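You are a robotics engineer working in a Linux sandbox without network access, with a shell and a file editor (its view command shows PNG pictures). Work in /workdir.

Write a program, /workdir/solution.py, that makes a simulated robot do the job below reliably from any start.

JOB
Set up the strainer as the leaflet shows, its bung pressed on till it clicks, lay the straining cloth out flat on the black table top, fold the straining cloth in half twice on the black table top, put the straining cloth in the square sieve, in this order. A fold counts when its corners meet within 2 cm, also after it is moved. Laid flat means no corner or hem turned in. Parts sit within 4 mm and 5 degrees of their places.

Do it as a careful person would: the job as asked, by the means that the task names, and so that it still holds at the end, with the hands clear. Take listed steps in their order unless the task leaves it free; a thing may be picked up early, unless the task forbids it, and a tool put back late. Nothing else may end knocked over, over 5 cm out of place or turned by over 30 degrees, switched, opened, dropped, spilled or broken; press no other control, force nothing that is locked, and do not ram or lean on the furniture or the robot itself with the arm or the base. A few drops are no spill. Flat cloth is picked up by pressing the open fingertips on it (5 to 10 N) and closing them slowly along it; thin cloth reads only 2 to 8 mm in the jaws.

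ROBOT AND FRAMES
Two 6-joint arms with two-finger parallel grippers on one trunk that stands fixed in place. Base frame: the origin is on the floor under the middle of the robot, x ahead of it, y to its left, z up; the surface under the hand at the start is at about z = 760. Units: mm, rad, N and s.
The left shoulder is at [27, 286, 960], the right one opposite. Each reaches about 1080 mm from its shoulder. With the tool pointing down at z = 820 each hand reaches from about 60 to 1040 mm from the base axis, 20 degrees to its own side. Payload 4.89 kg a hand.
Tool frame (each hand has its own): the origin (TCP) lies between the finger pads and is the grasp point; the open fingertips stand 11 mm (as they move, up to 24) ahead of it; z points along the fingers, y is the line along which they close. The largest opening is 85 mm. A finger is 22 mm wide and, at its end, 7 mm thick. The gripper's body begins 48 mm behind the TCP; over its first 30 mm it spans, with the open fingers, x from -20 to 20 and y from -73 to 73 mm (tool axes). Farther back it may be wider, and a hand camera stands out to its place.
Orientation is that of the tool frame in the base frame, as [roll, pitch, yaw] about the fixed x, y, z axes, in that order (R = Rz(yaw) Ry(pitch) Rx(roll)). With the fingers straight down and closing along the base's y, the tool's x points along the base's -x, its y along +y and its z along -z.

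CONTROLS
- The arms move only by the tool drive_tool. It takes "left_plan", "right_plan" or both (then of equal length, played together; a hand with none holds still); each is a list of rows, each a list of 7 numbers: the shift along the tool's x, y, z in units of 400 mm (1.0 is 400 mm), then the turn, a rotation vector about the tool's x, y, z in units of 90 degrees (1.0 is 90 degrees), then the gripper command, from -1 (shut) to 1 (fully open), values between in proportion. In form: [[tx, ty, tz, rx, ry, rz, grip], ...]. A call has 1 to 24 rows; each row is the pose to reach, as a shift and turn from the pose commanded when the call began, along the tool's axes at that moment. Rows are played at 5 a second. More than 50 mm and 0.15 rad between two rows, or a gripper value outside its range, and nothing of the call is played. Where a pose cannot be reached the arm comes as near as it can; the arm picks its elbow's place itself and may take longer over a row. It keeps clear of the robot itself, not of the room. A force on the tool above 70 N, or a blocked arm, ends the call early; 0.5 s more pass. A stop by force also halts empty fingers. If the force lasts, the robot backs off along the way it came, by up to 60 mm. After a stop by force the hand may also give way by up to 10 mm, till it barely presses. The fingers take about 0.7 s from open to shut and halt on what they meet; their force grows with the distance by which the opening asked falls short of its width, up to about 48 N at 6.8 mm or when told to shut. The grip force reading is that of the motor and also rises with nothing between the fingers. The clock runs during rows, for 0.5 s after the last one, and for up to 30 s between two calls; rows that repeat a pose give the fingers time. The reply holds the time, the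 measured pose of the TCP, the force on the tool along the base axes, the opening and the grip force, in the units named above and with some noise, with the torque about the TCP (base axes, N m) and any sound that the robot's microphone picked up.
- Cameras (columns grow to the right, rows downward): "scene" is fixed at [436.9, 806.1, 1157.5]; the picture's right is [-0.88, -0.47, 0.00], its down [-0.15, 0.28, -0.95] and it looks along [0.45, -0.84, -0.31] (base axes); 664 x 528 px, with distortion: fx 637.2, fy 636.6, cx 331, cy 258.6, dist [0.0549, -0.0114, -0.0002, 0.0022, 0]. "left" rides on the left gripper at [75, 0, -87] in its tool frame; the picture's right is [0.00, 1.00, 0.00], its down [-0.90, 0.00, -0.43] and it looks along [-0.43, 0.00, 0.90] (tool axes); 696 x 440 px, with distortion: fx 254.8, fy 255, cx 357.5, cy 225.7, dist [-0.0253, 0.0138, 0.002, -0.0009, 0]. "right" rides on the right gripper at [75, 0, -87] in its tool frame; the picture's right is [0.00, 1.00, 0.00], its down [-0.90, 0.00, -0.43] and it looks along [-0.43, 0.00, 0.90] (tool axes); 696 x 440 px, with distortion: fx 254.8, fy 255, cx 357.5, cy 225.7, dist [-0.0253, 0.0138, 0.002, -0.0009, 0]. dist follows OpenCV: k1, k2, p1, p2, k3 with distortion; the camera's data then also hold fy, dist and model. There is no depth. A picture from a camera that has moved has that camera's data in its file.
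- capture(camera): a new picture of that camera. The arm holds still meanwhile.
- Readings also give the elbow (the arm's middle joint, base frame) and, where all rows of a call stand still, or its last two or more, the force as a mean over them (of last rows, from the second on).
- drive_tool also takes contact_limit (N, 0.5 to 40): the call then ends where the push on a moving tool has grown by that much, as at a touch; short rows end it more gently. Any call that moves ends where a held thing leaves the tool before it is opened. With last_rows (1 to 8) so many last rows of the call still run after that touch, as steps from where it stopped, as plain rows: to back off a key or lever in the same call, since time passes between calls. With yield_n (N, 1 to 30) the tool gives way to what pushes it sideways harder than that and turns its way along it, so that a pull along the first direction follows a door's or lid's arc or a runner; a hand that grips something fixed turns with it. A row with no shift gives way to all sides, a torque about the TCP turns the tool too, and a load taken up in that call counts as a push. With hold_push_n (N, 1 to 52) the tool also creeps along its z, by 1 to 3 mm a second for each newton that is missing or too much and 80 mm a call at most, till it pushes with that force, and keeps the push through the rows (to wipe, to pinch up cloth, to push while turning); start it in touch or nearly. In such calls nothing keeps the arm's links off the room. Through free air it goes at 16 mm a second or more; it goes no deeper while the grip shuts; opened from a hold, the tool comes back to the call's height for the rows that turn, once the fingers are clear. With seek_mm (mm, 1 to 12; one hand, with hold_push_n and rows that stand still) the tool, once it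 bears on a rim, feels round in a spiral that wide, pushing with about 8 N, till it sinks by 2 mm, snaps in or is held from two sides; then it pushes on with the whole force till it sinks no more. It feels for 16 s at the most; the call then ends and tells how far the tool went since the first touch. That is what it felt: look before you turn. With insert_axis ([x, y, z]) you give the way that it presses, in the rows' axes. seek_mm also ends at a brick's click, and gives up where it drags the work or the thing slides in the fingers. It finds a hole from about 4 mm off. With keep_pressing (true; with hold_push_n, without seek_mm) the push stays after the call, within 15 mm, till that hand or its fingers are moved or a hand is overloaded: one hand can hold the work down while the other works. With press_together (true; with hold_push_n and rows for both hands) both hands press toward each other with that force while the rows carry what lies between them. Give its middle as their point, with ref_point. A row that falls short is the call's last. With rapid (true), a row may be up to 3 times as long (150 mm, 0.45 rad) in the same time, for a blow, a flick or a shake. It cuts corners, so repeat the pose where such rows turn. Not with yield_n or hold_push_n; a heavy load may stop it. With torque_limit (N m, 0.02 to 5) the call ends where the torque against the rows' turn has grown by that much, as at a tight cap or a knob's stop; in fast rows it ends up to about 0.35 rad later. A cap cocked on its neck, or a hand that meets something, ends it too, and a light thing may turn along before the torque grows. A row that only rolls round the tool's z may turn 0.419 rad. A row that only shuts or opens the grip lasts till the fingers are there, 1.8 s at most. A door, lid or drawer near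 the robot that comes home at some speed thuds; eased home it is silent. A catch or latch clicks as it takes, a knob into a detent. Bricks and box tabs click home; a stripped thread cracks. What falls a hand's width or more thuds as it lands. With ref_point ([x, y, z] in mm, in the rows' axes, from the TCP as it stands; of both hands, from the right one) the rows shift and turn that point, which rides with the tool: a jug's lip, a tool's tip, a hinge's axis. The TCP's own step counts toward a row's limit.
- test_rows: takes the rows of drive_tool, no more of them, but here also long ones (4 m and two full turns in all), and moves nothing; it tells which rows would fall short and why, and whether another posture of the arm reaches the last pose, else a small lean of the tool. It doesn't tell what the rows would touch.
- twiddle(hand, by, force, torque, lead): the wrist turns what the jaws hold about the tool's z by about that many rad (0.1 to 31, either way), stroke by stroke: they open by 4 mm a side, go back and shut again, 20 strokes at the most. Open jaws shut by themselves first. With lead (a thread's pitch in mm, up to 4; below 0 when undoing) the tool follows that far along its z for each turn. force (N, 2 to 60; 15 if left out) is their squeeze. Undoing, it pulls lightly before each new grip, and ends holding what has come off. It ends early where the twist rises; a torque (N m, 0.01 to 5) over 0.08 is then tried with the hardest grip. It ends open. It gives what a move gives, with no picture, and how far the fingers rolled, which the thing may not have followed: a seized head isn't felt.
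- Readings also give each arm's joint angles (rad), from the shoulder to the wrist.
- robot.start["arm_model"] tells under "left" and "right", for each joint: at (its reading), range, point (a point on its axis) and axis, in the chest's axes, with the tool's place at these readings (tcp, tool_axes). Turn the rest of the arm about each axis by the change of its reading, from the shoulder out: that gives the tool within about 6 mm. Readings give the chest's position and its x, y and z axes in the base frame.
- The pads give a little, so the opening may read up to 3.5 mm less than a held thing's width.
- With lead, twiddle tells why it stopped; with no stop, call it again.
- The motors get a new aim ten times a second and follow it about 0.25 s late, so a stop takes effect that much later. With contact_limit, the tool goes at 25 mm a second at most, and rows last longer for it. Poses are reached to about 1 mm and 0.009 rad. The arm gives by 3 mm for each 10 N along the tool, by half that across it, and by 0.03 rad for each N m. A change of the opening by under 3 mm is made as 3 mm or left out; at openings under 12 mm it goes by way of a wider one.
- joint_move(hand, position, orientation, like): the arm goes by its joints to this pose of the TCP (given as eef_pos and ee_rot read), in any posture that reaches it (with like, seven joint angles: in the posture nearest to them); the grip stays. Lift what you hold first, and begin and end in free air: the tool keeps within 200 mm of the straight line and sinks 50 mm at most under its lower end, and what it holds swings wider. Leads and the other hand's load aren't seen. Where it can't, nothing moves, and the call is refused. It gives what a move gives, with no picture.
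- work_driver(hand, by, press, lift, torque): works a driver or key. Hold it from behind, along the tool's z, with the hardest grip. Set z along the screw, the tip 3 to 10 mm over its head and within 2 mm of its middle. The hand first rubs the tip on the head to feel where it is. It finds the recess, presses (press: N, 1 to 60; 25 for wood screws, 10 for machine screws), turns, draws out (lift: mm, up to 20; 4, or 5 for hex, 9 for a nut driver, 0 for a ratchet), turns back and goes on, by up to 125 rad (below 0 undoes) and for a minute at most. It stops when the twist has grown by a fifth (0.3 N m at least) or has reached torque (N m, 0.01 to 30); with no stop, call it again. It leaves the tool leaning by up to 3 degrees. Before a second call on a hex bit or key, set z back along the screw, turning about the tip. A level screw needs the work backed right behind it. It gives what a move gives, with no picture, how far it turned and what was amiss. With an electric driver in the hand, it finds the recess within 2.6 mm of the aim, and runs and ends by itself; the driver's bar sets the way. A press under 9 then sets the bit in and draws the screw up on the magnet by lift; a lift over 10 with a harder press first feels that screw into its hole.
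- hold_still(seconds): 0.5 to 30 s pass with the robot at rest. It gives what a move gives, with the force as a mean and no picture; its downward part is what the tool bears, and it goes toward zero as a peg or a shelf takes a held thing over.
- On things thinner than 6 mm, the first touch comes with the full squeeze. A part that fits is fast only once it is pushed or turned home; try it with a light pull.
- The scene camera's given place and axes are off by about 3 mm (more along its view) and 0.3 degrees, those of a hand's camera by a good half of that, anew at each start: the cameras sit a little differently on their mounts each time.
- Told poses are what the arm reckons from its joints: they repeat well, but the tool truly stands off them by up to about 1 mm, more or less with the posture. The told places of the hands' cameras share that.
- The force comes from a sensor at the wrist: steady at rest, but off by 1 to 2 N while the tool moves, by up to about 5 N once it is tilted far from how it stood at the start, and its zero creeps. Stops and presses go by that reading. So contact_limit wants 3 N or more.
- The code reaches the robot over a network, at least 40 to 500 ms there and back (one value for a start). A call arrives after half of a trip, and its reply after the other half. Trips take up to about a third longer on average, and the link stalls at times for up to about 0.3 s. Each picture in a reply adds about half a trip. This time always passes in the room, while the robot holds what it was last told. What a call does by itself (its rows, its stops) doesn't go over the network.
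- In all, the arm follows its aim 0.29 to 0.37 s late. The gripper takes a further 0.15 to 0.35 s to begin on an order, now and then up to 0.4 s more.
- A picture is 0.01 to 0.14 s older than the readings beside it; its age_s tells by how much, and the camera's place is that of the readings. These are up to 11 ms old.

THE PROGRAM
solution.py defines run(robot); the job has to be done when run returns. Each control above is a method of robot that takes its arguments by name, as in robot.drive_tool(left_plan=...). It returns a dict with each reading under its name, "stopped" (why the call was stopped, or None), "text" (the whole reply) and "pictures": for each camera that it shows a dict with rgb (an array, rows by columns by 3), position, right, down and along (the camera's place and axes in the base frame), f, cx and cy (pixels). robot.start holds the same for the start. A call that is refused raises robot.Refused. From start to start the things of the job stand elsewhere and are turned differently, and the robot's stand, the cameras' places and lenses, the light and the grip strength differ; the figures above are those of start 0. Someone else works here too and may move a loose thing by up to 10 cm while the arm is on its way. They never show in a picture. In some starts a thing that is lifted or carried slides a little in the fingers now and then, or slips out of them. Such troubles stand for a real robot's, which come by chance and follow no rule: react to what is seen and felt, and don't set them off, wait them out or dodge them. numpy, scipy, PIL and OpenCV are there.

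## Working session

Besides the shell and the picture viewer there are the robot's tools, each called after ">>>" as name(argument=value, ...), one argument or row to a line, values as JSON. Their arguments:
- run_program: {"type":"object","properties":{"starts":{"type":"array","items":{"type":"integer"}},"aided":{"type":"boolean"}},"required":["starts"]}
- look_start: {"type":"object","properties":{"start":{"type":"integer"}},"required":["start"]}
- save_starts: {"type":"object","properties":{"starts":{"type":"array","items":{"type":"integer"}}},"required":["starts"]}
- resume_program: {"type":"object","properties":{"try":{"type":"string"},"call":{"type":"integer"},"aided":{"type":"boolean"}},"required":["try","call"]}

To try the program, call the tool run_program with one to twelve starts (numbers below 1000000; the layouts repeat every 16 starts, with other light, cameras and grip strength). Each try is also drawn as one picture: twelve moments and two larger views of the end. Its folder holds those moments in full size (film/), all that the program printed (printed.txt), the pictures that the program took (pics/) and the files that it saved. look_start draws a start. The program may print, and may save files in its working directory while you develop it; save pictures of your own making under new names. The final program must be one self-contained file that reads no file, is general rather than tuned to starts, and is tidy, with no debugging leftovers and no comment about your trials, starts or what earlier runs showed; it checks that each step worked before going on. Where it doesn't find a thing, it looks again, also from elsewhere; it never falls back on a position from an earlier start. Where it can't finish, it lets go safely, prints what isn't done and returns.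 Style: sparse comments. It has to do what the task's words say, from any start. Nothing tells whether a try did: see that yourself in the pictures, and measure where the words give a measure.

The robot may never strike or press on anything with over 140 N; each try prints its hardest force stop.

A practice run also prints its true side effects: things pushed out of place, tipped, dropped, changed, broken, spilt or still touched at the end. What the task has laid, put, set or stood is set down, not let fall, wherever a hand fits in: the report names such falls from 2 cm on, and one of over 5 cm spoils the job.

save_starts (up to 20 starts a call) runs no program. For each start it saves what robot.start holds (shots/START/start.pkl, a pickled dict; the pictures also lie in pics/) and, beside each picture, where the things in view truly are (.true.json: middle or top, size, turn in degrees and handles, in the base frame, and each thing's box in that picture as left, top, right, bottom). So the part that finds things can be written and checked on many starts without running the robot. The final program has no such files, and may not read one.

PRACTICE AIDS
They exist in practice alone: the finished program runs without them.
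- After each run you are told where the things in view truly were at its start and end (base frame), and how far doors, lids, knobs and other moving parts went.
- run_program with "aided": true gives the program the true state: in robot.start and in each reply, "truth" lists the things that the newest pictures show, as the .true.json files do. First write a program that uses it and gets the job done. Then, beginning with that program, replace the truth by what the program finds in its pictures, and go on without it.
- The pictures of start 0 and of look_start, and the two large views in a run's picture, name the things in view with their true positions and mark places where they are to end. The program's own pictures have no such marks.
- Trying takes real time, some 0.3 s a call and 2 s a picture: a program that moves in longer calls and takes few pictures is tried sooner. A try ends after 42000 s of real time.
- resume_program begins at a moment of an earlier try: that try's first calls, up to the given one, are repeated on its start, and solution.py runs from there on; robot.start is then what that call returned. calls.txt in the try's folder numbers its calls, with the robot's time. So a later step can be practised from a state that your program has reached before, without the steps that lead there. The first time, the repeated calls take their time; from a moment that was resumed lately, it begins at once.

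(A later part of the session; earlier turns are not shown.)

```bash
cd /workdir; cat dev/h_cloth.py
```

```text
# ---------------------------------------------------------------- the cloth

def on_tips(tip, R, opening=0.0):
    """The tool's position with the lowest edge of its fingertips at the height of tip, about that point."""
    return tip - R[:, 2] * tip_length(opening) + UP * (11 * abs(R[2, 0]) + 8 * abs(R[2, 1]))


class Job(Strainer):
    """Spreads the cloth, folds it twice and lays it in the sieve."""

    def __init__(self, robot):
        super().__init__(robot)
        self.folds = self.setbacks = 0
        self.smoothed, self.sure = 0.0, []
        self.pleat, self.crease, self.near_sieve = {}, np.zeros(3), False
        self.rng = np.random.default_rng(0)
        self.cloth = np.array([600.0, 50.0, TABLE])

    # ------------------------------------------------------------ looking

    def outline_in(self, views):
        zones = [self.table.zone(v, ("board",)) for v in views]
        outline = Outline.find(views, zones, [cloth_mask(v, zone) for v, zone in zip(views, zones)], self.cloth)
        if outline is not None:
            self.cloth = at(outline.middle, TABLE)
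            self.table.mark("cloth", outline.points, CLOTH_HEAP)
        return outline

    def see_cloth(self):
        """The cloth's outline from above, through both hands' cameras."""
        arms = self.arms
        for attempt in range(4):
            aim = self.cloth
            poses = {h: arms.eye_pose(h, aim + [0, s * 115, 0], 0.0, 440, 95) for h, s in zip(HANDS, (1, -1))}
            poses = {h: pose or arms.home(h) for h, pose in poses.items()}
            arms.move_all({h: arms.route(h, *pose, 85.0) for h, pose in poses.items()})
            _S["tag"] = "see"
            outline = self.outline_in([arms.look(h) for h in HANDS])
            if outline is None:
                self.cloth = np.array([600.0, 50.0, TABLE])
                self.outline_in(self.overview(self.rng.uniform(-40, 40)))
            elif not outline.cut.any() or norm(self.cloth - aim) < 30 or attempt == 3:
                return outline
        raise Mishap("the cloth can't be seen on the table")

    # ------------------------------------------------------------ moves

    def ground(self, q):
        board = morph(self.table.things["board"][0], cv2.MORPH_DILATE, 8)
        return TABLE + RAIL_HEIGHT * float(self.table.grid.value(board, q)[0])

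    def reach_for(self, spots, hands=None, within=()):
        """Brings the hands over one or two spots: place, direction across which the fingers close, opening."""
        arms = self.arms
        heights = self.table.heights(("cloth", "board", *within), 8)
        orders = hands or (HANDS, HANDS[::-1])
        options = []
        for order in orders:
            choices = []
            for hand, (tip, inward, opening) in zip(order, spots):
                points = gripper_points(opening)
                poses = [(down(bearing(inward) + flip, lean), flip + 3 * abs(lean))
                         for flip in (0, np.pi) for lean in (0, 0.15, 0.3, -0.15, -0.3)]
                poses = [(on_tips(tip, R, opening), R, cost) for R, cost in poses]
                choices.append([(hand, p, R, opening, cost + norm((p - arms.base[hand])[:2]) / 50) for p, R, cost in poses
                                if arms.slack(hand, p, R) > 0 and arms.clearance(p, R, points, heights) > -1])
            options += itertools.product(*choices)
        costs = [sum(cost for *_, cost in option) + self.rng.normal() * self.setbacks for option in options]
        for option in (options[k] for k in np.argsort(costs)[:60]):
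            ways = {hand: arms.route(hand, p + UP * 60, R, opening) for hand, p, R, opening, _ in option}
            if len(ways) == 1:
                arms.give_way(OTHER[option[0][0]], option[0][1])
            middle = np.mean([p for _, p, *_ in option], axis=0)
            if arms.reaches({hand: ways[hand] + [(p + UP * 10 + unit(middle - p) * 8,)] for hand, p, *_ in option}):
                arms.move_all(ways)
                return {hand: (p, R) for hand, p, R, *_ in option}
        raise Mishap("no way to reach the cloth")

    def touch(self, poses):
        self.arms.move_all({h: [(p + UP * 14, R)] for h, (p, R) in poses.items()}, 25.0)
        self.arms.move_all({h: [(p - UP * 8, R)] for h, (p, R) in poses.items()}, 4.0, contact_limit=4)

    def press(self, openings, force):
        """Runs each hand's fingers through some openings while their tips bear on the cloth."""
        arms = self.arms
        # Rows that don't move would each wait for the fingers.
        arms.play({h: [(arms.pos(h) + arms.rot(h)[:, 0] * 0.3 * (k % 2) * (k < len(steps) - 2), arms.rot(h), opening)
                       for k, opening in enumerate(steps)] for h, steps in openings.items()}, hold_push_n=force)

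    def pinch(self, poses):
        arms = self.arms
        self.pleat = {h: arms.asked[h] for h in poses}
        closing = np.arange(max(self.pleat.values()) - 4, 12.5, -4)
        self.touch(poses)
        self.press({h: np.minimum([85] * 4 + list(closing) + [0] * 5, arms.asked[h]) for h in poses}, 7)
        arms.move_all({h: [(arms.pos(h) + UP * 10,)] for h in poses})
        print("pinched", [(h, arms.width(h)) for h in poses])
        if not all(arms.holds(h) for h in poses):
            self.unpinch(poses)
            raise Mishap("the fingers didn't get hold of the cloth")

    def check_hold(self, hands):
        if not all(self.arms.holds(h) for h in hands):
            raise Mishap("the cloth isn't in the fingers")

    def unpinch(self, hands, force=4):
        """Sets a pinch down and opens it along the table, which takes its pleat out."""
        arms = self.arms
        arms.move_all({h: [(arms.pos(h) - UP * 25,)] for h in hands}, 4.0, contact_limit=4)
        widest = {h: max(self.pleat[h] + 4, 44) for h in hands}
        opening = np.arange(13, max(widest.values()), 4.0)
        self.press({h: np.minimum([0] * 3 + list(opening) + [85] * 3, widest[h]) for h in hands}, force)
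        arms.move_all({h: [(arms.pos(h) + UP * 70,)] for h in hands}, 15.0)

    def runway(self, size, lead_in, yaws, near=(520.0, 30.0)):
        """The middle of the best place for laying down a rectangle, and the direction in which to draw it there."""
        table, grid = self.table, self.table.grid
        free = table.room(("cloth",)).astype(np.float32)
        unsafe = (~table.top | (table.heights(("cloth", "board"), 10) > TABLE)).astype(np.float32)
        cost = 0.05 * np.linalg.norm(grid.xy - near, axis=2)
        half = norm(size) / 2 + lead_in + grid.step
        window = Grid((-half, -half), (half, half), grid.step)
        best = None
        for k, yaw in enumerate(yaws):
            body = window.polygon(square((0, 0), yaw, *size)).astype(np.uint8)
            lead = window.polygon(square(-toward(yaw) * (size[0] + lead_in) / 2, yaw, lead_in, size[1]))
            taken = cv2.filter2D((free == 0).astype(np.float32), -1, body / body.sum())
            score = np.minimum(cv2.erode(free, body), 40) - 600 * taken - cost - 2 * k
            score -= 60 * cv2.filter2D(unsafe, -1, lead / lead.sum())
            cell = np.unravel_index(np.argmax(score), grid.shape)
            if best is None or score[cell] > best[0]:
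                best = score[cell], at(grid.place(cell), TABLE), toward(yaw)
        return best[1:]

    def hang_pair(self, start, way, headings, most):
        """Lifts the cloth to hang from both hands at start, taut and across the way. Returns their grips."""
        arms = self.arms
        span = norm(arms.tip("left") - arms.tip("right")) - 8
        middle = (arms.tip("left") + arms.tip("right")) / 2
        line = unit(at(arms.tip("left") - arms.tip("right"), 0))
        across = np.cross(UP, way) * np.sign(np.cross(UP, way)[1])
        swing = wrap(bearing(across) - bearing(line))
        swings = {}
        for h, s in zip(HANDS, (1, -1)):
            now, there = arms.azimuth(h, arms.pos(h), arms.rot(h)), arms.azimuth(h, start + s * across * 100, down())
            twist = wrap(heading_of(arms.rot(h)) - now) + wrap(now - there)
            swings[h] = swing + (wrap(headings[h] - heading_of(arms.rot(h)) - swing, np.pi) if headings else 0)
            swings[h] = np.clip(twist + swings[h], -2.6, 2.6) - twist

        def stage(carried, lifted, turned, span):
            centre = at(middle + (start - middle) * carried, middle[2] + (start[2] - middle[2]) * lifted)
            rots = {h: turn(UP * swings[h] * turned) @ arms.rot(h) for h in HANDS}
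            return {h: (on_tips(centre + s * turn(UP * swing * turned) @ line * span / 2, rots[h]), rots[h])
                    for h, s in zip(HANDS, (1, -1))}

        early = np.interp(middle[0] - start[0], [100, 250], [0, 0.4])
        stages = [stage(*shares, span) for shares in ((early, 0.6, 0), (0.5, 0.8, 0.25), (0.7, 1, 0.5), (0.85, 1, 0.75), (1, 1, 1))]
        taut = stage(1, 1, 1, max(most, span + 20))
        arms.move_all({h: [s[h] for s in stages] for h in HANDS}, 20.0)
        self.check_hold(HANDS)
        arms.move_all({h: [taut[h]] for h in HANDS}, 3.0, contact_limit=3.5)
        span = norm(arms.tip("left") - arms.tip("right")) - 6
        print("span", span)
        peek(self, "hang")
        return {h: (s * across * span / 2, taut[h][1]) for h, s in zip(HANDS, (1, -1))}

    def swing(self, hang, end, way):
        """The fingertips' path that swings a hanging cloth back and lays it down, so that no hem is tucked under."""
        back, top = 0.73 * hang + 98, 1.1 * hang + 21
        stages = [(0.46 * hang + 36, top), (back, top), (back, top), (back - 105, top - 85), (0.45 * hang - 30, 0.75 * hang - 68), (0.15 * hang + 12, 0.2 * hang)]
        return [end - way * behind + UP * height for behind, height in stages]

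    def lay(self, grips, path, end, way, leans):
        """Lays the hanging cloth down along a swing. leans: how far the fingers point back at first and at last."""
        arms, ways = self.arms, {hand: [] for hand in grips}
        for hand, (offset, R) in grips.items():
            for tip, lean in zip(path + [end + UP * 5], np.interp(range(len(path) + 1), [2, len(path)], leans)):
                tilted = turn(np.cross(UP, way) * lean) @ R
                ways[hand].append((on_tips(tip + offset, tilted), tilted))
        arms.move_all({hand: way[:1] for hand, way in ways.items()}, 20.0)
        arms.rest(1.0)
        self.check_hold(grips)
        arms.play(arms.rows({hand: way[1:-1] for hand, way in ways.items()}, 149.0, 0.44), rapid=True)
        arms.move_all({hand: way[-1:] for hand, way in ways.items()}, 12.0)
        self.check_hold(grips)

    def draw_out(self, hand):
        """Draws the cloth out long from one hand, which brings a corner out at its far end."""
        arms = self.arms
        arms.move(OTHER[hand], at(arms.pos(OTHER[hand]), max(arms.pos(OTHER[hand])[2], TABLE + 150)), opening=50.0)
        arms.park(OTHER[hand])
        side = 1 if hand == "left" else -1
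        self.cloth, way = self.runway((440, 200), 110, side * np.radians([120, 140, 100, 160, 80, 60]))
        end, path = self.cloth + way * 170, []
        for behind, height, lean in ((490, 430, 0.8), (360, 350, 0.8), (32, 26, 0), (0, 6, 0)):
            R = turn(np.cross(UP, way) * lean) @ down(bearing(-way))
            path.append((on_tips(end - way * behind + UP * height, R), R))
        arms.move(hand, at((2 * arms.pos(hand) + path[0][0]) / 3, max(arms.pos(hand)[2], TABLE + 280)), step=25.0)
        arms.move_all({hand: path[:1]}, 25.0)
        self.check_hold([hand])
        arms.move_all({hand: path[1:]}, 18.0)
        self.unpinch([hand])

    def put_cloth_down(self):
        arms = self.arms
        hands = [h for h in HANDS if arms.holds(h)]
        if len(hands) == 1:
            self.draw_out(hands[0])
        elif hands:
            middle = (arms.tip("left") + arms.tip("right")) / 2
            offsets = {h: at(arms.tip(h) - middle, 0) for h in hands}
            self.cloth = self.runway(2 * np.abs(offsets["left"][:2]) + 160, 10, [0.0], middle[:2])[0]
            arms.move_all({h: [(at(arms.pos(h) + self.cloth - middle, arms.pos(h)[2]),),
                               (on_tips(self.cloth + offsets[h] + UP * 20, arms.rot(h)),)] for h in hands}, 20.0)
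            self.unpinch(hands)

    def recover(self):
        if self.sieve is not None:
            self.setbacks += 1
            try:
                self.arms.rest()
                self.put_cloth_down()
            except Mishap as mishap:
                print("while setting the cloth down:", mishap)
        super().recover()

    # ------------------------------------------------------------ spreading

    def corner_spot(self, corner):
        deep = np.interp(corner.quality, [0.1, 0.4], [5, 0]) + min(self.setbacks, 2) * 4
        q = at(corner.tip, 0) + corner.inward * (24 + deep)
        return at(q, self.ground(q)), corner.inward, 42 + 1.5 * deep

    def lay_sheet(self, inward, by_corners=True):
        """Lays out what both hands have pinched, drawing it toward the robot or away from it."""
        centre, way = self.runway((CLOTH_SIDE, CLOTH_SIDE), 80, np.pi * inward + np.radians([0, 8, -8, 16, -16, 25, -25]))
        end, hang = centre + way * (CLOTH_SIDE / 2 - 18), CLOTH_SIDE - 22
        across = np.cross(UP, way) * np.sign(np.cross(UP, way)[1])
        headings = {h: bearing(-s * across - way * by_corners) for h, s in zip(HANDS, (1, -1))}
        grips = self.hang_pair(self.swing(hang, end, way)[0], way, headings, 420)
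        span = 2 * norm(grips["left"][0])
        self.lay(grips, self.swing(hang + np.clip(0.4 * (220 - span), 0, 50), end, way), end, way, (0.3, 0))
        self.cloth, self.sure = centre, [end + offset for offset, _ in grips.values() if abs(span - 262) < 22]
        self.unpinch(HANDS)

    def smooth(self, corners):
        """Strokes opposite corners apart with the fingertips."""
        arms = self.arms
        for a, b in ((corners[0], corners[2]), (corners[1], corners[3])):
            d = at(unit(b - a), 0)
            pull = np.clip((CLOTH_SIDE * np.sqrt(2) - norm(b - a)) / 2 + 4, 6, 18)
            spots = [at(a, 0) + d * 38, at(b, 0) - d * 38]
            poses = self.reach_for([(at(q, self.ground(q)), s * d, 0.0) for q, s in zip(spots, (1, -1))])
            self.touch(poses)
            outward = {h: unit(at(arms.pos(h) - arms.pos(OTHER[h]), 0)) for h in HANDS}
            arms.play({h: [(arms.pos(h) + outward[h] * x, arms.rot(h), 0.0) for x in np.r_[0, 0, np.arange(0, pull + 1, 3)]]
                       for h in HANDS}, hold_push_n=4)
            arms.move_all({h: [(arms.pos(h) + UP * 50,)] for h in HANDS}, 15.0)

    def spread(self, outline):
        """One round of work on a cloth that isn't flat yet."""
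        corners, blunt, stray = outline.quad()
        share = outline.area / CLOTH_SIDE ** 2
        if side_lengths(corners).min() > 272 and share > max(0.84, self.smoothed + 0.025) and blunt.max() < 12:
            self.smoothed = share
            print("ACT smooth")
            return self.smooth(corners)
        found = outline.corners()
        if not found:
            raise Mishap("no corner of the cloth shows")
        for c in found:
            c.quality *= np.exp(self.rng.normal() * 0.15 * (1 + 3 * self.setbacks))
            c.quality *= 1 + any(norm(c.tip - q[:2]) < 45 for q in self.sure)
        self.smoothed, self.sure = 0.0, []

        def pair_merit(pair):
            a, b = pair
            arc, sag = outline.between(a, b)
            merit = np.interp(norm(a.tip - b.tip), [120, 220, 325, 350], [0, 1, 1, 0]) * np.interp(sag, [14, 60], [1, 0.3])
            return merit * np.interp(arc, [180, 275, 298, 335, 380], [0.2, 0.35, 1, 1, 0.4]) * (a.quality + 0.06) * (b.quality + 0.06)

        pair = max(itertools.combinations(found, 2), key=pair_merit, default=None)
        corner, hem = max(((c, outline.hem(c, s)) for c in found for s in (1, -1)),
                          key=lambda o: o[0].quality * min(norm(o[1][-1] - o[0].tip), 240))
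        print("corners", [(c.tip.astype(int).tolist(), round(c.quality, 2)) for c in found], pair and pair_merit(pair), norm(hem[-1] - corner.tip))
        if pair is not None and pair_merit(pair) > 0.03:
            print("ACT pair", pair[0].tip, pair[1].tip)
            spots, by_corners = [self.corner_spot(c) for c in pair], True
        elif corner.quality > 0.15 and norm(hem[-1] - corner.tip) > 110 + 25 * self.setbacks:
            print("ACT hem", corner.tip, hem[-1])
            spots, by_corners = self.hem_spots(corner, hem), False
        else:
            print("ACT cone")
            corner = max(found, key=lambda c: (c.quality + 0.02) * norm(c.tip - outline.middle))
            poses = self.reach_for([self.corner_spot(corner)], (("left",), ("right",)))
            self.pinch(poses)
            return self.draw_out(*poses)
        self.pinch(self.reach_for(spots))
        # Drawn toward the side on which its held hem lies, the cloth keeps the same face up.
        line, outward = self.arms.tip("left") - self.arms.tip("right"), -(spots[0][1] + spots[1][1])
        outward = outward if by_corners else (spots[0][0] + spots[1][0])[:2] / 2 - outline.points.mean(0)
        self.lay_sheet(cross(line, outward) > 0, by_corners)

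    def hem_spots(self, corner, hem):
        """A corner and the farthest place on one of its hems."""
        middle, d = fit_line(hem[-22:-4])
        side = np.array([-d[1], d[0]]) * np.sign(cross(hem[12] - hem[0], corner.inward))
        q = at(middle + d * max(0, 120 - norm(middle - corner.tip)) + side * 22, 0)
        first = at(corner.tip, 0) + corner.inward * 30
        line = unit(q - first)
        return [(at(first, self.ground(first)), line, 38), (at(q, self.ground(q)), -line, 38)]

    # ------------------------------------------------------------ folding

    def fold(self, corners, k, opening):
        """Pinches the middles of sides k and k + 2, lifts the cloth so that it hangs doubled, and lays it down."""
        arms = self.arms
        a, b = ((corners[i] + corners[(i + 1) % 4]) / 2 for i in (k, k + 2))
        d = at(unit(b - a), 0)
        self.pinch(self.reach_for([(at(a, TABLE) + d * 22, d, opening), (at(b, TABLE) - d * 22, -d, opening)]))
        closed_side = np.sign((arms.tip("left") - arms.tip("right")) @ self.crease) if self.folds else 0
        centre, way = self.runway((CLOTH_SIDE / 2 + 60, norm(b - a)), 60, np.pi + np.radians([0, 10, -10, 20, -20]), (500.0, 60.0))
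        end = centre + way * (CLOTH_SIDE / 4 - 30)
        path = self.swing(CLOTH_SIDE / 2 - opening / 3, end, way)
        grips = self.hang_pair(path[0], way, None, norm(b - a) - 20)
        self.lay(grips, path, end, way, (0.1, 0.7))
        arms.play({h: [(arms.pos(h), arms.rot(h), x) for x in (14, 26, 26)] for h in HANDS})
        arms.move_all({h: [(arms.pos(h) + way * 30 + UP * 10,), (arms.pos(h) + way * 40 + UP * 80,)] for h in HANDS}, 12.0)
        self.cloth, self.crease = end - way * CLOTH_SIDE / 4, way + closed_side * unit(grips["left"][0])

    # ------------------------------------------------------------ into the sieve

    def sieve_floor(self):
        return self.sieve[:3] - UP * (SIEVE_HEIGHT - SIEVE_WALL)

    def put_in_sieve(self, corners):
        """Hangs the folded cloth from its closed corner and lays it along a diagonal of the sieve."""
        arms = self.arms
        corner = max(corners, key=lambda c: c @ self.crease[:2])
        out = at(unit(corner - corners.mean(0)), 0)
        arms.park("right")
        self.pinch(self.reach_for([(at(corner, TABLE) - out * 16, -out, 68)], (("left",),)))
        hang, options = 215, []
        for way in (toward(self.sieve[3] + (k + 0.5) * np.pi / 2) for k in range(4)):
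            R = turn(UP * (bearing(way) - bearing(out))) @ arms.rot("left")
            stages = [(-105, hang + 60), (-105, hang + 12), (-60, hang - 30), (62, 28), (84, 10)]
            path = [(on_tips(self.sieve_floor() + way * along + UP * height, R), R) for along, height in stages]
            slack = min(arms.slack("left", *pose) for pose in path)
            options.append((min(slack, 50) - 15 * abs(wrap(bearing(way) - bearing(out))), path))
        path = max(options, key=lambda option: option[0])[1]
        arms.move("left", at(arms.pos("left") - out * 150, TABLE + hang + 50), step=15.0)
        peek(self, "lifted")
        arms.move_all({"left": [(at(arms.pos("left"), path[0][0][2]),), path[0]]}, 22.0)
        self.check_hold(["left"])
        peek(self, "over")
        arms.move_all({"left": path[1:]}, 10.0)
        self.check_hold(["left"])
        self.pleat = {"left": 40}
        self.unpinch(["left"], 3)

    def outline_in_sieve(self):
        """The outline of whatever cloth shows within the sieve's rim, or None."""
        _S["tag"] = "sieve"
        view = self.arms.inspect("left", self.sieve[:3], bearing(self.sieve[:3] - self.arms.base["left"]), 290, 75)
        rim = np.c_[square(self.sieve, self.sieve[3], SIEVE_SIDE - 4), np.full(4, self.sieve[2])]
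        zone = cv2.fillConvexPoly(np.zeros_like(view.clear), view.project(rim).astype(np.int32), 1) > 0
        pale = morph((view.tint(1) < 0.1) & (view.grey > 0.4 * np.percentile(view.grey[zone], 95)), cv2.MORPH_OPEN, 2)
        return Outline.find([view], [zone], [pale], self.sieve, self.sieve_floor()[2] + 6)

    def take_from_sieve(self, outline):
        offset = (outline.points.mean(0) - self.sieve[:2]) @ turn(UP * self.sieve[3])[:2, :2]
        spot = self.sieve_floor() + turn(UP * self.sieve[3]) @ at(np.clip(offset, -50, 50), 0)
        self.pinch(self.reach_for([(spot, toward(self.sieve[3]), 56)], (("left",),), ("sieve", "pan", "walls")))
        self.arms.move("left", self.arms.pos("left") + UP * 330, step=20.0)
        self.put_cloth_down()

    def cloth_step(self):
        if self.near_sieve:
            outline = self.outline_in_sieve()
            if outline is not None:
                size = np.array(cv2.minAreaRect(outline.points.astype(np.float32))[1])
                print("in sieve", size, outline.area / (CLOTH_SIDE / 2) ** 2, outline.cut.mean(), outline.quad()[1:])
                if self.folds == 2 and not outline.cut.any():
                    return True
                self.folds = 0
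                self.take_from_sieve(outline)
            self.near_sieve = False
        outline = self.see_cloth()
        corners, blunt, stray = outline.quad()
        sides = side_lengths(corners)
        print("quad", corners.round().tolist(), sides.round(), blunt.round(), round(stray, 1), round(outline.area / CLOTH_SIDE ** 2, 3), outline.cut.mean())
        neat = blunt.max() < 7 and stray < 11 and not outline.cut.any()
        long = int(sides[1] + sides[3] > sides[0] + sides[2])
        if neat and sides.min() > CLOTH_SIDE - 13 and outline.area > 0.94 * CLOTH_SIDE ** 2:
            print("ACT fold 1")
            along = np.abs(np.diff(corners, axis=0)[:2, 0])
            self.fold(corners, int(along[1] > along[0]), 38)
            self.folds = 1
        elif neat and self.folds == 1 and np.abs(np.roll(sides, long) / CLOTH_SIDE - [1, 0.5, 1, 0.5]).max() < 0.045:
            print("ACT fold 2")
            self.fold(corners, long, 50)
            self.folds = 2
        elif self.folds == 2 and np.abs(sides / CLOTH_SIDE - 0.5).max() < 0.07:
            print("ACT transfer")
            self.near_sieve = True
            self.put_in_sieve(corners)
        else:
            self.folds = 0
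            self.spread(outline)
        self.setbacks = 0
        return False

    def do_cloth(self):
        if "cloth" in self.table.things:
            self.cloth = at(self.table.grid.xy[self.table.things["cloth"][0]].mean(0), TABLE)
        self.persist("the cloth", self.cloth_step, _S.get("rounds", 30))
```

```bash
cd /workdir; cat dev/a_head.py dev/e_arms.py dev/g_outline.py; cat dev/z_dev.py dev/m8.py dev/m12.py dev/m9.py dev/mk.sh
```

```text
"""Sets up the strainer, then spreads the straining cloth, folds it twice and puts it in the sieve."""
import itertools

import cv2
import numpy as np
from scipy import ndimage
from scipy.optimize import least_squares
from scipy.spatial.transform import Rotation

TABLE, TABLE_DEPTH = 760.0, 800.0
HANDS = ("left", "right")
OTHER = {"left": "right", "right": "left"}
UP = np.array([0.0, 0.0, 1.0])
CAMERA_AT = np.array([75.0, 0.0, -87.0])
CAMERA_AXES = np.array([[0.0, 1.0, 0.0], [-0.9026, 0.0, -0.4305], [-0.4305, 0.0, 0.9026]])

PAN_SIDE, PAN_HEIGHT = 221.0, 60.0
NOTCHES, NOTCH_WIDTH, NOTCH_FLOOR = (-70.0, 0.0, 70.0), 13.4, 38.0
NIPPLE_TOP = 19.0
BAR_LENGTH, BAR_WIDTH, BAR_HEIGHT, HEAD_LENGTH, HEAD_WIDTH = 241.0, 11.0, 10.5, 8.0, 20.0
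SIEVE_SIDE, SIEVE_HEIGHT, SIEVE_WALL, SIEVE_BITE = 208.0, 36.0, 4.0, 20.0
CLOTH_SIDE, CLOTH_HEAP = 312.0, 75.0
BUNG_SIZE, BUNG_SEAT = 24.0, 18.5
BOARD_HEIGHT, RAIL_HEIGHT = 8.0, 16.0
BAR_ON_RAILS = TABLE + RAIL_HEIGHT + BAR_HEIGHT / 2


class GiveUp(Exception):
    """The job can't go on."""


class Mishap(Exception):
    """A step went wrong; it may be tried again after a new look."""


class PanMoved(Mishap):
    pass


# ---------------------------------------------------------------- geometry

def wrap(a, period=2 * np.pi):
    return (a + period / 2) % period - period / 2


def unit(v):
    return np.asarray(v, float) / max(np.linalg.norm(v), 1e-9)


def norm(v):
    return float(np.linalg.norm(v))


def bearing(v):
    return float(np.arctan2(v[1], v[0]))


def toward(a):
    return np.array([np.cos(a), np.sin(a), 0.0])


def at(xy, z):
    return np.array([xy[0], xy[1], z], float)


def turn(rotvec):
    return Rotation.from_rotvec(rotvec).as_matrix()


def down(heading=0.0, lean=0.0, roll=0.0):
    """Fingers down with the camera behind them as seen along the heading.

    lean points the fingers along the heading, roll points them to its left."""
    return turn(UP * heading) @ turn([roll, 0, 0]) @ turn([0, -lean, 0]) @ np.diag([-1.0, 1.0, -1.0])


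def heading_of(R):
    return bearing(R[:, 1]) - np.pi / 2


def tip_length(opening):
    return float(np.interp(opening, [0, 20, 40, 60, 85], [24.2, 24.2, 22.7, 19.0, 11.0]))


def square(centre, yaw, side, other=None):
    half = np.array([[1, 1], [-1, 1], [-1, -1], [1, -1]]) * [side / 2, (other or side) / 2]
    return np.asarray(centre, float)[:2] + half @ turn(UP * yaw)[:2, :2].T


def box_corners(x, y, z):
    return np.array([[a, b, c] for a in x for b in y for c in z], float)


# ---------------------------------------------------------------- the arms

def gripper_points(opening):
    """Points on the skin of the gripper and its camera, in the tool's frame."""
    w, tip = opening / 2, tip_length(opening)
    layers = [(tip, 11, w, w + 7), (tip - 22, 12, w, w + 14), (tip - 44, 16, w, w + 26), (tip - 62, 20, 0, max(w + 31, 52))]
    points = [[x, s * y, z] for z, half, inner, outer in layers for s in (-1, 1)
              for x in (-half, 0, half) for y in np.linspace(inner, outer, 3)]
    ring = np.array([toward(a) for a in np.arange(12) * np.pi / 6])
    camera = box_corners((50, 75, 98), (-24, 0, 24), (-72, -115))
    return np.vstack([points, ring * 44 - UP * 75, ring * 46 - UP * 140, ring * 62 - UP * 200, camera])


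class Arms:
    def __init__(self, robot, table):
        self.robot, self.table = robot, table
        self.now = robot.start
        self.asked = {h: 85.0 if self.width(h) > 83 else self.width(h) for h in HANDS}
        self.mount = {h: np.zeros(6) for h in HANDS}
        self.load = {h: np.zeros((0, 3)) for h in HANDS}
        self.sounds = ""
        chest = np.array(robot.start["chest position"], float)
        self.base = {h: chest + robot.start["arm_model"][h]["point"][0] for h in HANDS}

    def pos(self, hand):
        return np.array(self.now[hand + "_eef_pos"], float)

    def rot(self, hand):
        return Rotation.from_euler("xyz", self.now[hand + "_ee_rot"]).as_matrix()

    def width(self, hand):
        return self.now[hand + "_gripper_width"]

    def holds(self, hand):
        squeezes = self.asked[hand] == 0 or self.now[hand + "_grasp_force"] > 8
        return squeezes and self.width(hand) > self.asked[hand] + 0.4

    def tip(self, hand):
        return self.pos(hand) + self.rot(hand)[:, 2] * tip_length(self.width(hand))

    def force(self, hand):
        return np.array(self.now[hand + "_ft_force"], float)

    def torque(self, hand):
        return np.array(self.now[hand + "_wrist_torque"], float)

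    def look(self, camera):
        view = View(self.robot.capture(camera=camera)["pictures"][camera], self.width(camera), self.mount[camera]) if camera in HANDS else View(self.robot.capture(camera=camera)["pictures"][camera])
        return view

    def hide_hand(self, view, hand):
        p, R = self.pos(hand), self.rot(hand)
        points = gripper_points(self.width(hand))
        wrist = np.array([toward(a) for a in np.arange(12) * np.pi / 6]) * 70 - UP * 290
        for part in (points[points[:, 2] > -45], np.vstack([points[points[:, 2] < -30], wrist])):
            view.hide(p + part @ R.T, 3)

    def rest(self, seconds=0.5):
        self.now = self.robot.hold_still(seconds=seconds)

    def azimuth(self, hand, p, R):
        """The direction of the arm's plane."""
        wrist = p - 242 * R[:, 2] - self.base[hand]
        aside = np.arcsin(min(133 / max(norm(wrist[:2]), 1), 1))
        return bearing(wrist) + (aside if hand == "left" else -aside)

    def slack(self, hand, p, R):
        """How many mm, roughly, the pose lies within the arm's reach; below 0 if outside."""
        wrist = p - 242 * R[:, 2] - self.base[hand]
        azimuth = self.azimuth(hand, p, R)
        out, across = toward(azimuth), toward(azimuth + np.pi / 2)
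        elbow_side = wrist - 100 * unit(np.cross(R[:, 2], across))
        span = np.hypot(elbow_side @ out, elbow_side[2])
        twist = abs(wrap(heading_of(R) - azimuth))
        return min(803 - span, span - 200, 400 * (2.9 - twist))

    def clearance(self, p, R, points, heights):
        world = p + points @ R.T
        return float((world[:, 2] - self.table.grid.value(heights, world, TABLE)).min())

    def plans(self, paths):
        plans = {}
        for hand, path in paths.items():
            p0, R0, rotvec, rows = self.pos(hand), self.rot(hand), np.zeros(3), []
            for p, R, opening in path:
                short = Rotation.from_matrix(R0.T @ R).as_rotvec()
                rotvec = min((short, short - 2 * np.pi * unit(short)), key=lambda v, last=rotvec: norm(v - last))
                rows.append(np.r_[R0.T @ (p - p0) / 400, rotvec / (np.pi / 2), np.clip(opening / 42.5 - 1, -1, 1)].tolist())
            plans[hand + "_plan"] = rows
        return plans

    def reaches(self, ways):
        """Whether the hands can go through these waypoints together."""
        paths = self.rows(ways, 40.0, 0.16)
        count = max(len(path) for path in paths.values())
        picks = np.unique(np.linspace(0, count - 1, 24).round().astype(int))
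        try:
            reply = self.robot.test_rows(**self.plans({h: [path[k] for k in picks] for h, path in paths.items()}))
        except self.robot.Refused:
            return False
        return "fall short" not in reply["text"]

    def play(self, paths, **options):
        """Runs lists of (position, rotation, opening). True if a touch ended them."""
        count = max(len(path) for path in paths.values())
        for first in range(0, count, 24):
            part = {hand: [path[min(k, len(path) - 1)] for k in range(first, min(first + 24, count))]
                    for hand, path in paths.items()}
            plans = self.plans(part)
            self.asked.update({hand: rows[-1][2] for hand, rows in part.items()})
            try:
                self.now = self.robot.drive_tool(**plans, **options)
            except self.robot.Refused as refusal:
                self.rest()
                raise Mishap(f"a move was refused: {refusal}")
            self.sounds += " ".join(line for line in self.now["text"].splitlines() if line.startswith("heard"))
            why = self.now["stopped"]
            if why and ("as much as was asked" in why or "seek_mm" in options):
                return True
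            if why:
                raise Mishap(why)
            for hand, path in paths.items():
                goal = path[min(first + 24, len(path)) - 1][0]
                if any(key.startswith(hand + " hand out of reach") for key in self.now) and norm(self.pos(hand) - goal) > 10:
                    raise Mishap(f"the {hand} hand can't get there")
        return False

    def rows(self, ways, step, angle=0.13):
        """Even rows through each hand's waypoints (position, rotation, opening); None keeps a value."""
        paths = {hand: [] for hand in ways}
        last = {hand: (self.pos(hand), self.rot(hand), self.asked[hand]) for hand in ways}
        for stage in zip(*ways.values()):
            legs, count = {}, 1
            for hand, way in zip(ways, stage):
                p0, R0, _ = last[hand]
                way = (*way, None, None)[:3]
                p, R, opening = (old if new is None else new for old, new in zip(last[hand], way))
                p = np.asarray(p, float)
                a0, a1 = self.azimuth(hand, p0, R0), self.azimuth(hand, p, R)
                swing = wrap(heading_of(R) - a1) - wrap(heading_of(R0) - a0) + wrap(a1 - a0)
                tilt = Rotation.from_matrix(R0.T @ turn(-UP * swing) @ R).as_rotvec()
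                legs[hand], last[hand] = (p0, R0, p, swing, tilt, opening), (p, R, opening)
                count = max(count, norm(p - p0) / step, np.hypot(swing, norm(tilt)) / angle)
            count = int(np.ceil(count))
            for hand, (p0, R0, p, swing, tilt, opening) in legs.items():
                paths[hand] += [(p0 + (p - p0) * f, turn(UP * swing * f) @ R0 @ turn(tilt * f), opening)
                                for f in np.arange(1, count + 1) / count]
        return paths

    def move_all(self, ways, step=44.0, **options):
        return self.play(self.rows(ways, step), **options)

    def move(self, hand, p=None, R=None, opening=None, step=44.0, **options):
        return self.move_all({hand: [(p, R, opening)]}, step, **options)

    def settle(self, hand, p, R):
        for _ in range(3):
            if norm(self.pos(hand) - p) < 0.45 and Rotation.from_matrix(R.T @ self.rot(hand)).magnitude() < 0.0025:
                return
            self.move(hand, p, R)

    def jaws(self, hand, opening):
        self.play({hand: [(self.pos(hand), self.rot(hand), opening)] * 3})

    def route(self, hand, p, R, opening=None, margin=18.0):
        """Waypoints up, across at the least height that clears everything, and down."""
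        p0, R0 = self.pos(hand), self.rot(hand)
        opening = self.asked[hand] if opening is None else opening
        points = np.vstack([gripper_points(max(opening, self.width(hand))), self.load[hand]])
        heights = self.table.heights(margin=12)
        level = self.rows({hand: [(at(p, p0[2]), R)]}, 20.0)[hand]
        z = p0[2] + margin - min(self.clearance(q, Q, points, heights) for q, Q, _ in level + [(p0, R0, 0)])
        if z <= min(p0[2], p[2]):
            return [(p0, R0), (p, R, opening), (p,)]
        return [(at(p0, max(z, p0[2])), R0), (at(p, max(z, p[2])), R, opening), (p,)]

    def travel(self, hand, p, R, opening=None, step=44.0):
        self.give_way(OTHER[hand], p)
        self.move_all({hand: self.route(hand, p, R, opening)}, step)
        if norm(self.pos(hand) - p) > 4:
            self.move(hand, p, R, step=step)
        if norm(self.pos(hand) - p) > 8:
            raise Mishap(f"the {hand} hand doesn't get to its place")

    def home(self, hand):
        return at(self.base[hand] + [380, 40 if hand == "left" else -40, 0], TABLE + 270), down()

    def park(self, hand):
        if norm(self.pos(hand) - self.home(hand)[0]) > 20:
            self.move_all({hand: self.route(hand, *self.home(hand), margin=40)})

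    def give_way(self, hand, p):
        """Parks an idle hand that is near where the other one is going."""
        side = 1 if hand == "left" else -1
        inner = min(side * self.pos(hand)[1], side * self.base[hand][1])
        if not self.holds(hand) and inner - max(side * p[1], side * self.pos(OTHER[hand])[1]) < 330:
            self.park(hand)

    def eye_pose(self, hand, target, heading, height, ahead, lean=0.0):
        """A pose with the camera so far over and behind the target, or as near to that as is safe."""
        heights, points = self.table.heights(margin=12), gripper_points(85)
        inward = unit(at(self.base[hand] - target, 0))
        for back in np.arange(0, 260, 15.0):
            R = down(heading, lean)
            p = target + UP * height - toward(heading) * ahead + inward * back - R @ CAMERA_AT
            if self.slack(hand, p, R) > 0 and self.clearance(p, R, points, heights) > 25:
                return p, R
        return None

    def inspect(self, hand, target, heading, height, ahead, opening=85.0):
        for change in (0, 0.5, -0.5, 1.0, -1.0, np.pi):
            pose = self.eye_pose(hand, np.asarray(target, float)[:3], heading + change, height, ahead)
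            if pose is not None:
                self.travel(hand, *pose, opening)
                return self.look(hand)
        raise Mishap(f"the {hand} hand can't look there")



# ---------------------------------------------------------------- the cloth in pictures

def fit_line(points):
    """A point on the line through points, and its direction from the first to the last."""
    middle = points.mean(0)
    d = np.linalg.svd(points - middle, full_matrices=False)[2][0]
    return middle, d * np.sign(d @ (points[-1] - points[0]))


def cross(a, b):
    return a[..., 0] * b[..., 1] - a[..., 1] * b[..., 0]


def crossing(a, b):
    return a[0] + a[1] * cross(b[0] - a[0], b[1]) / (cross(a[1], b[1]) or 1e-9)


class Corner:
    """A point of the outline where it turns sharply, and how much it looks like one of the cloth's own corners."""

    def __init__(self, outline, index):
        self.index = index
        runs = [outline.stretch(index, index + s * 160) for s in (1, -1)]
        lines = [fit_line(run[3:20]) for run in runs]
        self.tip, self.blunt = outline.points[index], norm(crossing(*lines) - outline.points[index])
        if self.blunt < 12:
            self.tip = (self.tip + crossing(*lines)) / 2
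        self.angle = np.degrees(np.arccos(np.clip(lines[0][1] @ lines[1][1], -1, 1)))
        self.inward = at(unit(lines[0][1] + lines[1][1]), 0)
        self.straight = []
        for run, (middle, d) in zip(runs, lines):
            off = np.abs(cross(run - middle, d)) - 0.08 * np.linalg.norm(run - self.tip, axis=1)
            self.straight.append(outline.SPACING * (3 + np.argmax(np.r_[off[3:] > 1.5, True])))
        inside = self.tip + np.array([a * lines[0][1] + b * lines[1][1]
                                      for a in range(6, 50, 3) for b in range(6, 56 - a, 3)])
        inside = np.c_[inside, np.full(len(inside), TABLE + 2)]
        levels = [np.log(v.sample(v.grey, inside) + 10) for v in outline.views if v.sees(inside).all()]
        self.rough = np.mean([level.std() for level in levels]) if levels else 0.1
        self.quality = np.exp(-0.5 * ((self.angle - 90) / 16) ** 2 - max(self.blunt - 3, 0) / 8 - self.rough / 0.15)
        self.quality *= np.clip(min(self.straight) / 70, 0.4, 1)


class Outline:
    """The cloth's outline on a level, as evenly spaced points, anticlockwise."""

    SPACING = 2.0

    def __init__(self, views, grid, blob, unknown):
        self.views = views
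        contour = max(cv2.findContours(blob.astype(np.uint8), cv2.RETR_EXTERNAL, cv2.CHAIN_APPROX_NONE)[0], key=len)
        points = ndimage.gaussian_filter1d(grid.place(contour[:, 0, ::-1]), 1.0, axis=0, mode="wrap")
        self.area = cross(points, np.roll(points, -1, 0)).sum() / 2
        points, self.area = points[::int(np.sign(self.area))], abs(self.area)
        way = np.r_[0, np.cumsum(np.linalg.norm(np.diff(points, axis=0), axis=1))]
        self.points = np.stack([np.interp(np.arange(0, way[-1], self.SPACING), way, c) for c in points.T], 1)
        self.cut = grid.value(morph(unknown, cv2.MORPH_DILATE, 3), self.points, True)
        self.middle = (self.points.min(0) + self.points.max(0)) / 2

    @classmethod
    def find(cls, views, zones, masks, near, z=TABLE + 2):
        grid = Grid(near[:2] - 450, near[:2] + 450, 1.25)
        plane = grid.plane(z)
        seen = np.array([v.sample((zone & (v.clear > 0)).astype(np.uint8) * 255, plane) > 250 for v, zone in zip(views, zones)])
        hit = np.array([v.sample(mask.astype(np.uint8) * 255, plane) > 127 for v, mask in zip(views, masks)])
        found = blobs(morph((hit | ~seen).all(0) & seen.any(0), cv2.MORPH_OPEN, 1), 4000 / grid.step ** 2)
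        return cls(views, grid, found[0], ~seen.any(0)) if found else None

    def stretch(self, first, last):
        return self.points[np.arange(first, last, 1 if last > first else -1) % len(self.points)]

    def corners(self):
        ahead, behind = (np.roll(self.points, s * 12, 0) - self.points for s in (-1, 1))
        inner = np.arctan2(cross(ahead, behind), (ahead * behind).sum(1)) % (2 * np.pi)
        sharpest = (inner == ndimage.minimum_filter1d(inner, 21, mode="wrap")) & (inner < np.radians(145))
        return [Corner(self, i) for i in np.flatnonzero(sharpest & ~ndimage.maximum_filter1d(self.cut, 15, mode="wrap"))]

    def hem(self, corner, sense):
        """The outline from a corner on, for as long as it runs without a kink."""
        run = self.stretch(corner.index, corner.index + sense * 165)
        heading = np.unwrap(np.arctan2(*(run[8:] - run[:-8]).T[::-1]))
        kink = np.abs(heading[8:] - heading[:-8]) > 0.5
        kink |= np.abs(heading[8:] - heading[4]) > 0.8
        kink[:6] = False
        return run[:10 + np.argmax(np.r_[kink, True])]

    def between(self, a, b):
        """The outline's length between two corners, the shorter way round, and how far it strays from straight."""
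        run = self.stretch(a.index, a.index + int(wrap(b.index - a.index, len(self.points))))
        return len(run) * self.SPACING, np.abs(cross(run - a.tip, unit(b.tip - a.tip))).max()

    def quad(self):
        """The four corners of the best quadrilateral, how far the outline misses each, and its worst stray."""
        box = cv2.boxPoints(cv2.minAreaRect(self.points.astype(np.float32)))
        box = box[np.argsort([bearing(c - box.mean(0)) for c in box])]
        ends = [int(np.argmax(self.points @ (unit(c - box[k - 1]) + unit(c - box[(k + 1) % 4])))) for k, c in enumerate(box)]
        sides = [self.stretch(a, a + max((b - a) % len(self.points), 12)) for a, b in zip(ends, np.roll(ends, -1))]
        lines = [[fit_line(part) for part in (side[4:][:len(side) // 3 + 2], side[:-4][-len(side) // 3 - 2:])] for side in sides]
        corners = np.array([crossing(lines[k - 1][1], lines[k][0]) for k in range(4)])
        blunt = np.array([np.linalg.norm(self.points - c, axis=1).min() for c in corners])
        stray = max(np.abs(cross(side - corners[k], unit(corners[(k + 1) % 4] - corners[k]))).max() for k, side in enumerate(sides))
        return corners, blunt, stray


def side_lengths(corners):
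    return np.linalg.norm(np.roll(corners, -1, 0) - corners, axis=1)


import pickle, builtins, traceback, time, os, re
np.set_printoptions(precision=2, suppress=True, linewidth=200, legacy="1.25")
_S = {"t": 0.0, "n": 0, "meta": [], "calls": 0}
_m = re.search(r"start(\d+)", os.getcwd())
START = int(_m.group(1)) if _m else -1

def print(*a, **k):
    with open("log.txt", "a") as f:
        builtins.print(f"[{_S['calls']} {_S['t']:.0f}s p{_S['n']}]", *a, file=f)

class Spy:
    def __init__(self, robot):
        self._r, self.start, self.Refused = robot, robot.start, robot.Refused
        self.truth = robot.start.get("truth")
        if "arm_model" not in self.start or "left_eef_pos" not in self.start:
            self.start = dict(self.hold_still(seconds=0.5))
            self.start["arm_model"] = {"left": {"point": [[60, 420, 0]]}, "right": {"point": [[60, -420, 0]]}}
    def __getattr__(self, name):
        f = getattr(self._r, name)
        def call(**k):
            r = f(**k)
            _S["calls"] += 1
            _S["t"] = r.get("time", _S["t"])
            if name == "capture":
                self.truth = r.get("truth"); self.pic = r["pictures"][k["camera"]]
            extra = [l for l in r["text"].split("\n") if not l.startswith(("left_", "right_", "chest", "time", "taken")) and "as much as was" not in l and "joints allow" not in l and "every row" not in l]
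            if extra: print("   >>", " | ".join(extra)[:130 if name == "test_rows" else 300])
            return r
        return call

_look = Arms.look
def _look2(self, camera):
    v = _look(self, camera)
    _S["n"] += 1
    pic = {k: x for k, x in self.robot.pic.items() if k != "rgb"}
    _S["meta"].append(dict(pic=pic, cam=camera, opening=self.width(camera) if camera in HANDS else None, mount=self.mount.get(camera),
                           truth=self.robot.truth, call=_S["calls"], tag=_S.pop("tag", None), now={k: x for k, x in self.now.items() if k not in ("pictures", "text", "truth", "arm_model")}))
    pickle.dump(_S["meta"], open("meta.pkl", "wb"))
    v.truth = self.robot.truth
    for t in v.truth or []:
        if t["name"] == "straining cloth" and _S.get("cloth"):
            K = np.array(t["own_corners"])
            print("   truth", K.astype(int).tolist(), t["top_z"], t["lies_open"], np.linalg.norm(K - np.roll(K, -1, 0), axis=1).astype(int))
    return v
Arms.look = _look2

def peek(job, tag=None):
    _S["tag"] = tag
    v = job.arms.look("scene")
    t = [t for t in v.truth or [] if t["name"] == "straining cloth"]
    return np.array(t[0]["own_corners"]) if t else None

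_recover = Bench.recover
def _recover2(self):
    _S["mishaps"] = _S.get("mishaps", 0) + 1
    if _S["mishaps"] > _S.get("cap", 7): raise GiveUp("dev cap")
    _recover(self)
Bench.recover = _recover2

def run(robot):
    try:
        main(Spy(robot))
    except BaseException:
        print(traceback.format_exc())
        builtins.print(traceback.format_exc().splitlines()[-1])


def main(robot):
    job = Job(robot)
    job.set_up()
    _S["cloth"] = True; _S["rounds"] = 9; _S["mishaps"] = 0
    pickle.dump(dict(table=job.table.__dict__ | {"grid": None}, pan=job.pan, sieve=job.sieve, mount=job.arms.mount), open("state.pkl", "wb"))
    job.do_cloth()

def main(robot):
    job = Job(robot)
    views = job.survey()
    job.calibrate_on_pan()
    job.sighting = search_bung(views, job.table.grid)
    job.persist("the bung", job.fit_bung_step, 8)
    job.sieve = np.r_[job.pan[:2], 845, job.pan[2], 0, 0]
    _S["cloth"] = True; _S["rounds"] = 10; _S["mishaps"] = 0
    pickle.dump(dict(table=job.table.__dict__ | {"grid": None}, pan=job.pan, sieve=job.sieve, mount=job.arms.mount), open("state.pkl", "wb"))
    def stop(corners): raise GiveUp("folded")
    job.put_in_sieve = stop
    try: job.do_cloth()
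    except GiveUp as e:
        print(e)
        if "folded" not in str(e): job.see_cloth()

def main(robot):
    job = resumed(robot)
    _S["rounds"] = 2; _S["cap"] = 1
    job.do_cloth()
#!/bin/bash
cd /workdir; cat dev/[a-y]_*.py dev/z_dev.py $(for m in "$@"; do echo dev/$m.py; done) > solution.py; python3 -m py_compile solution.py && date
```

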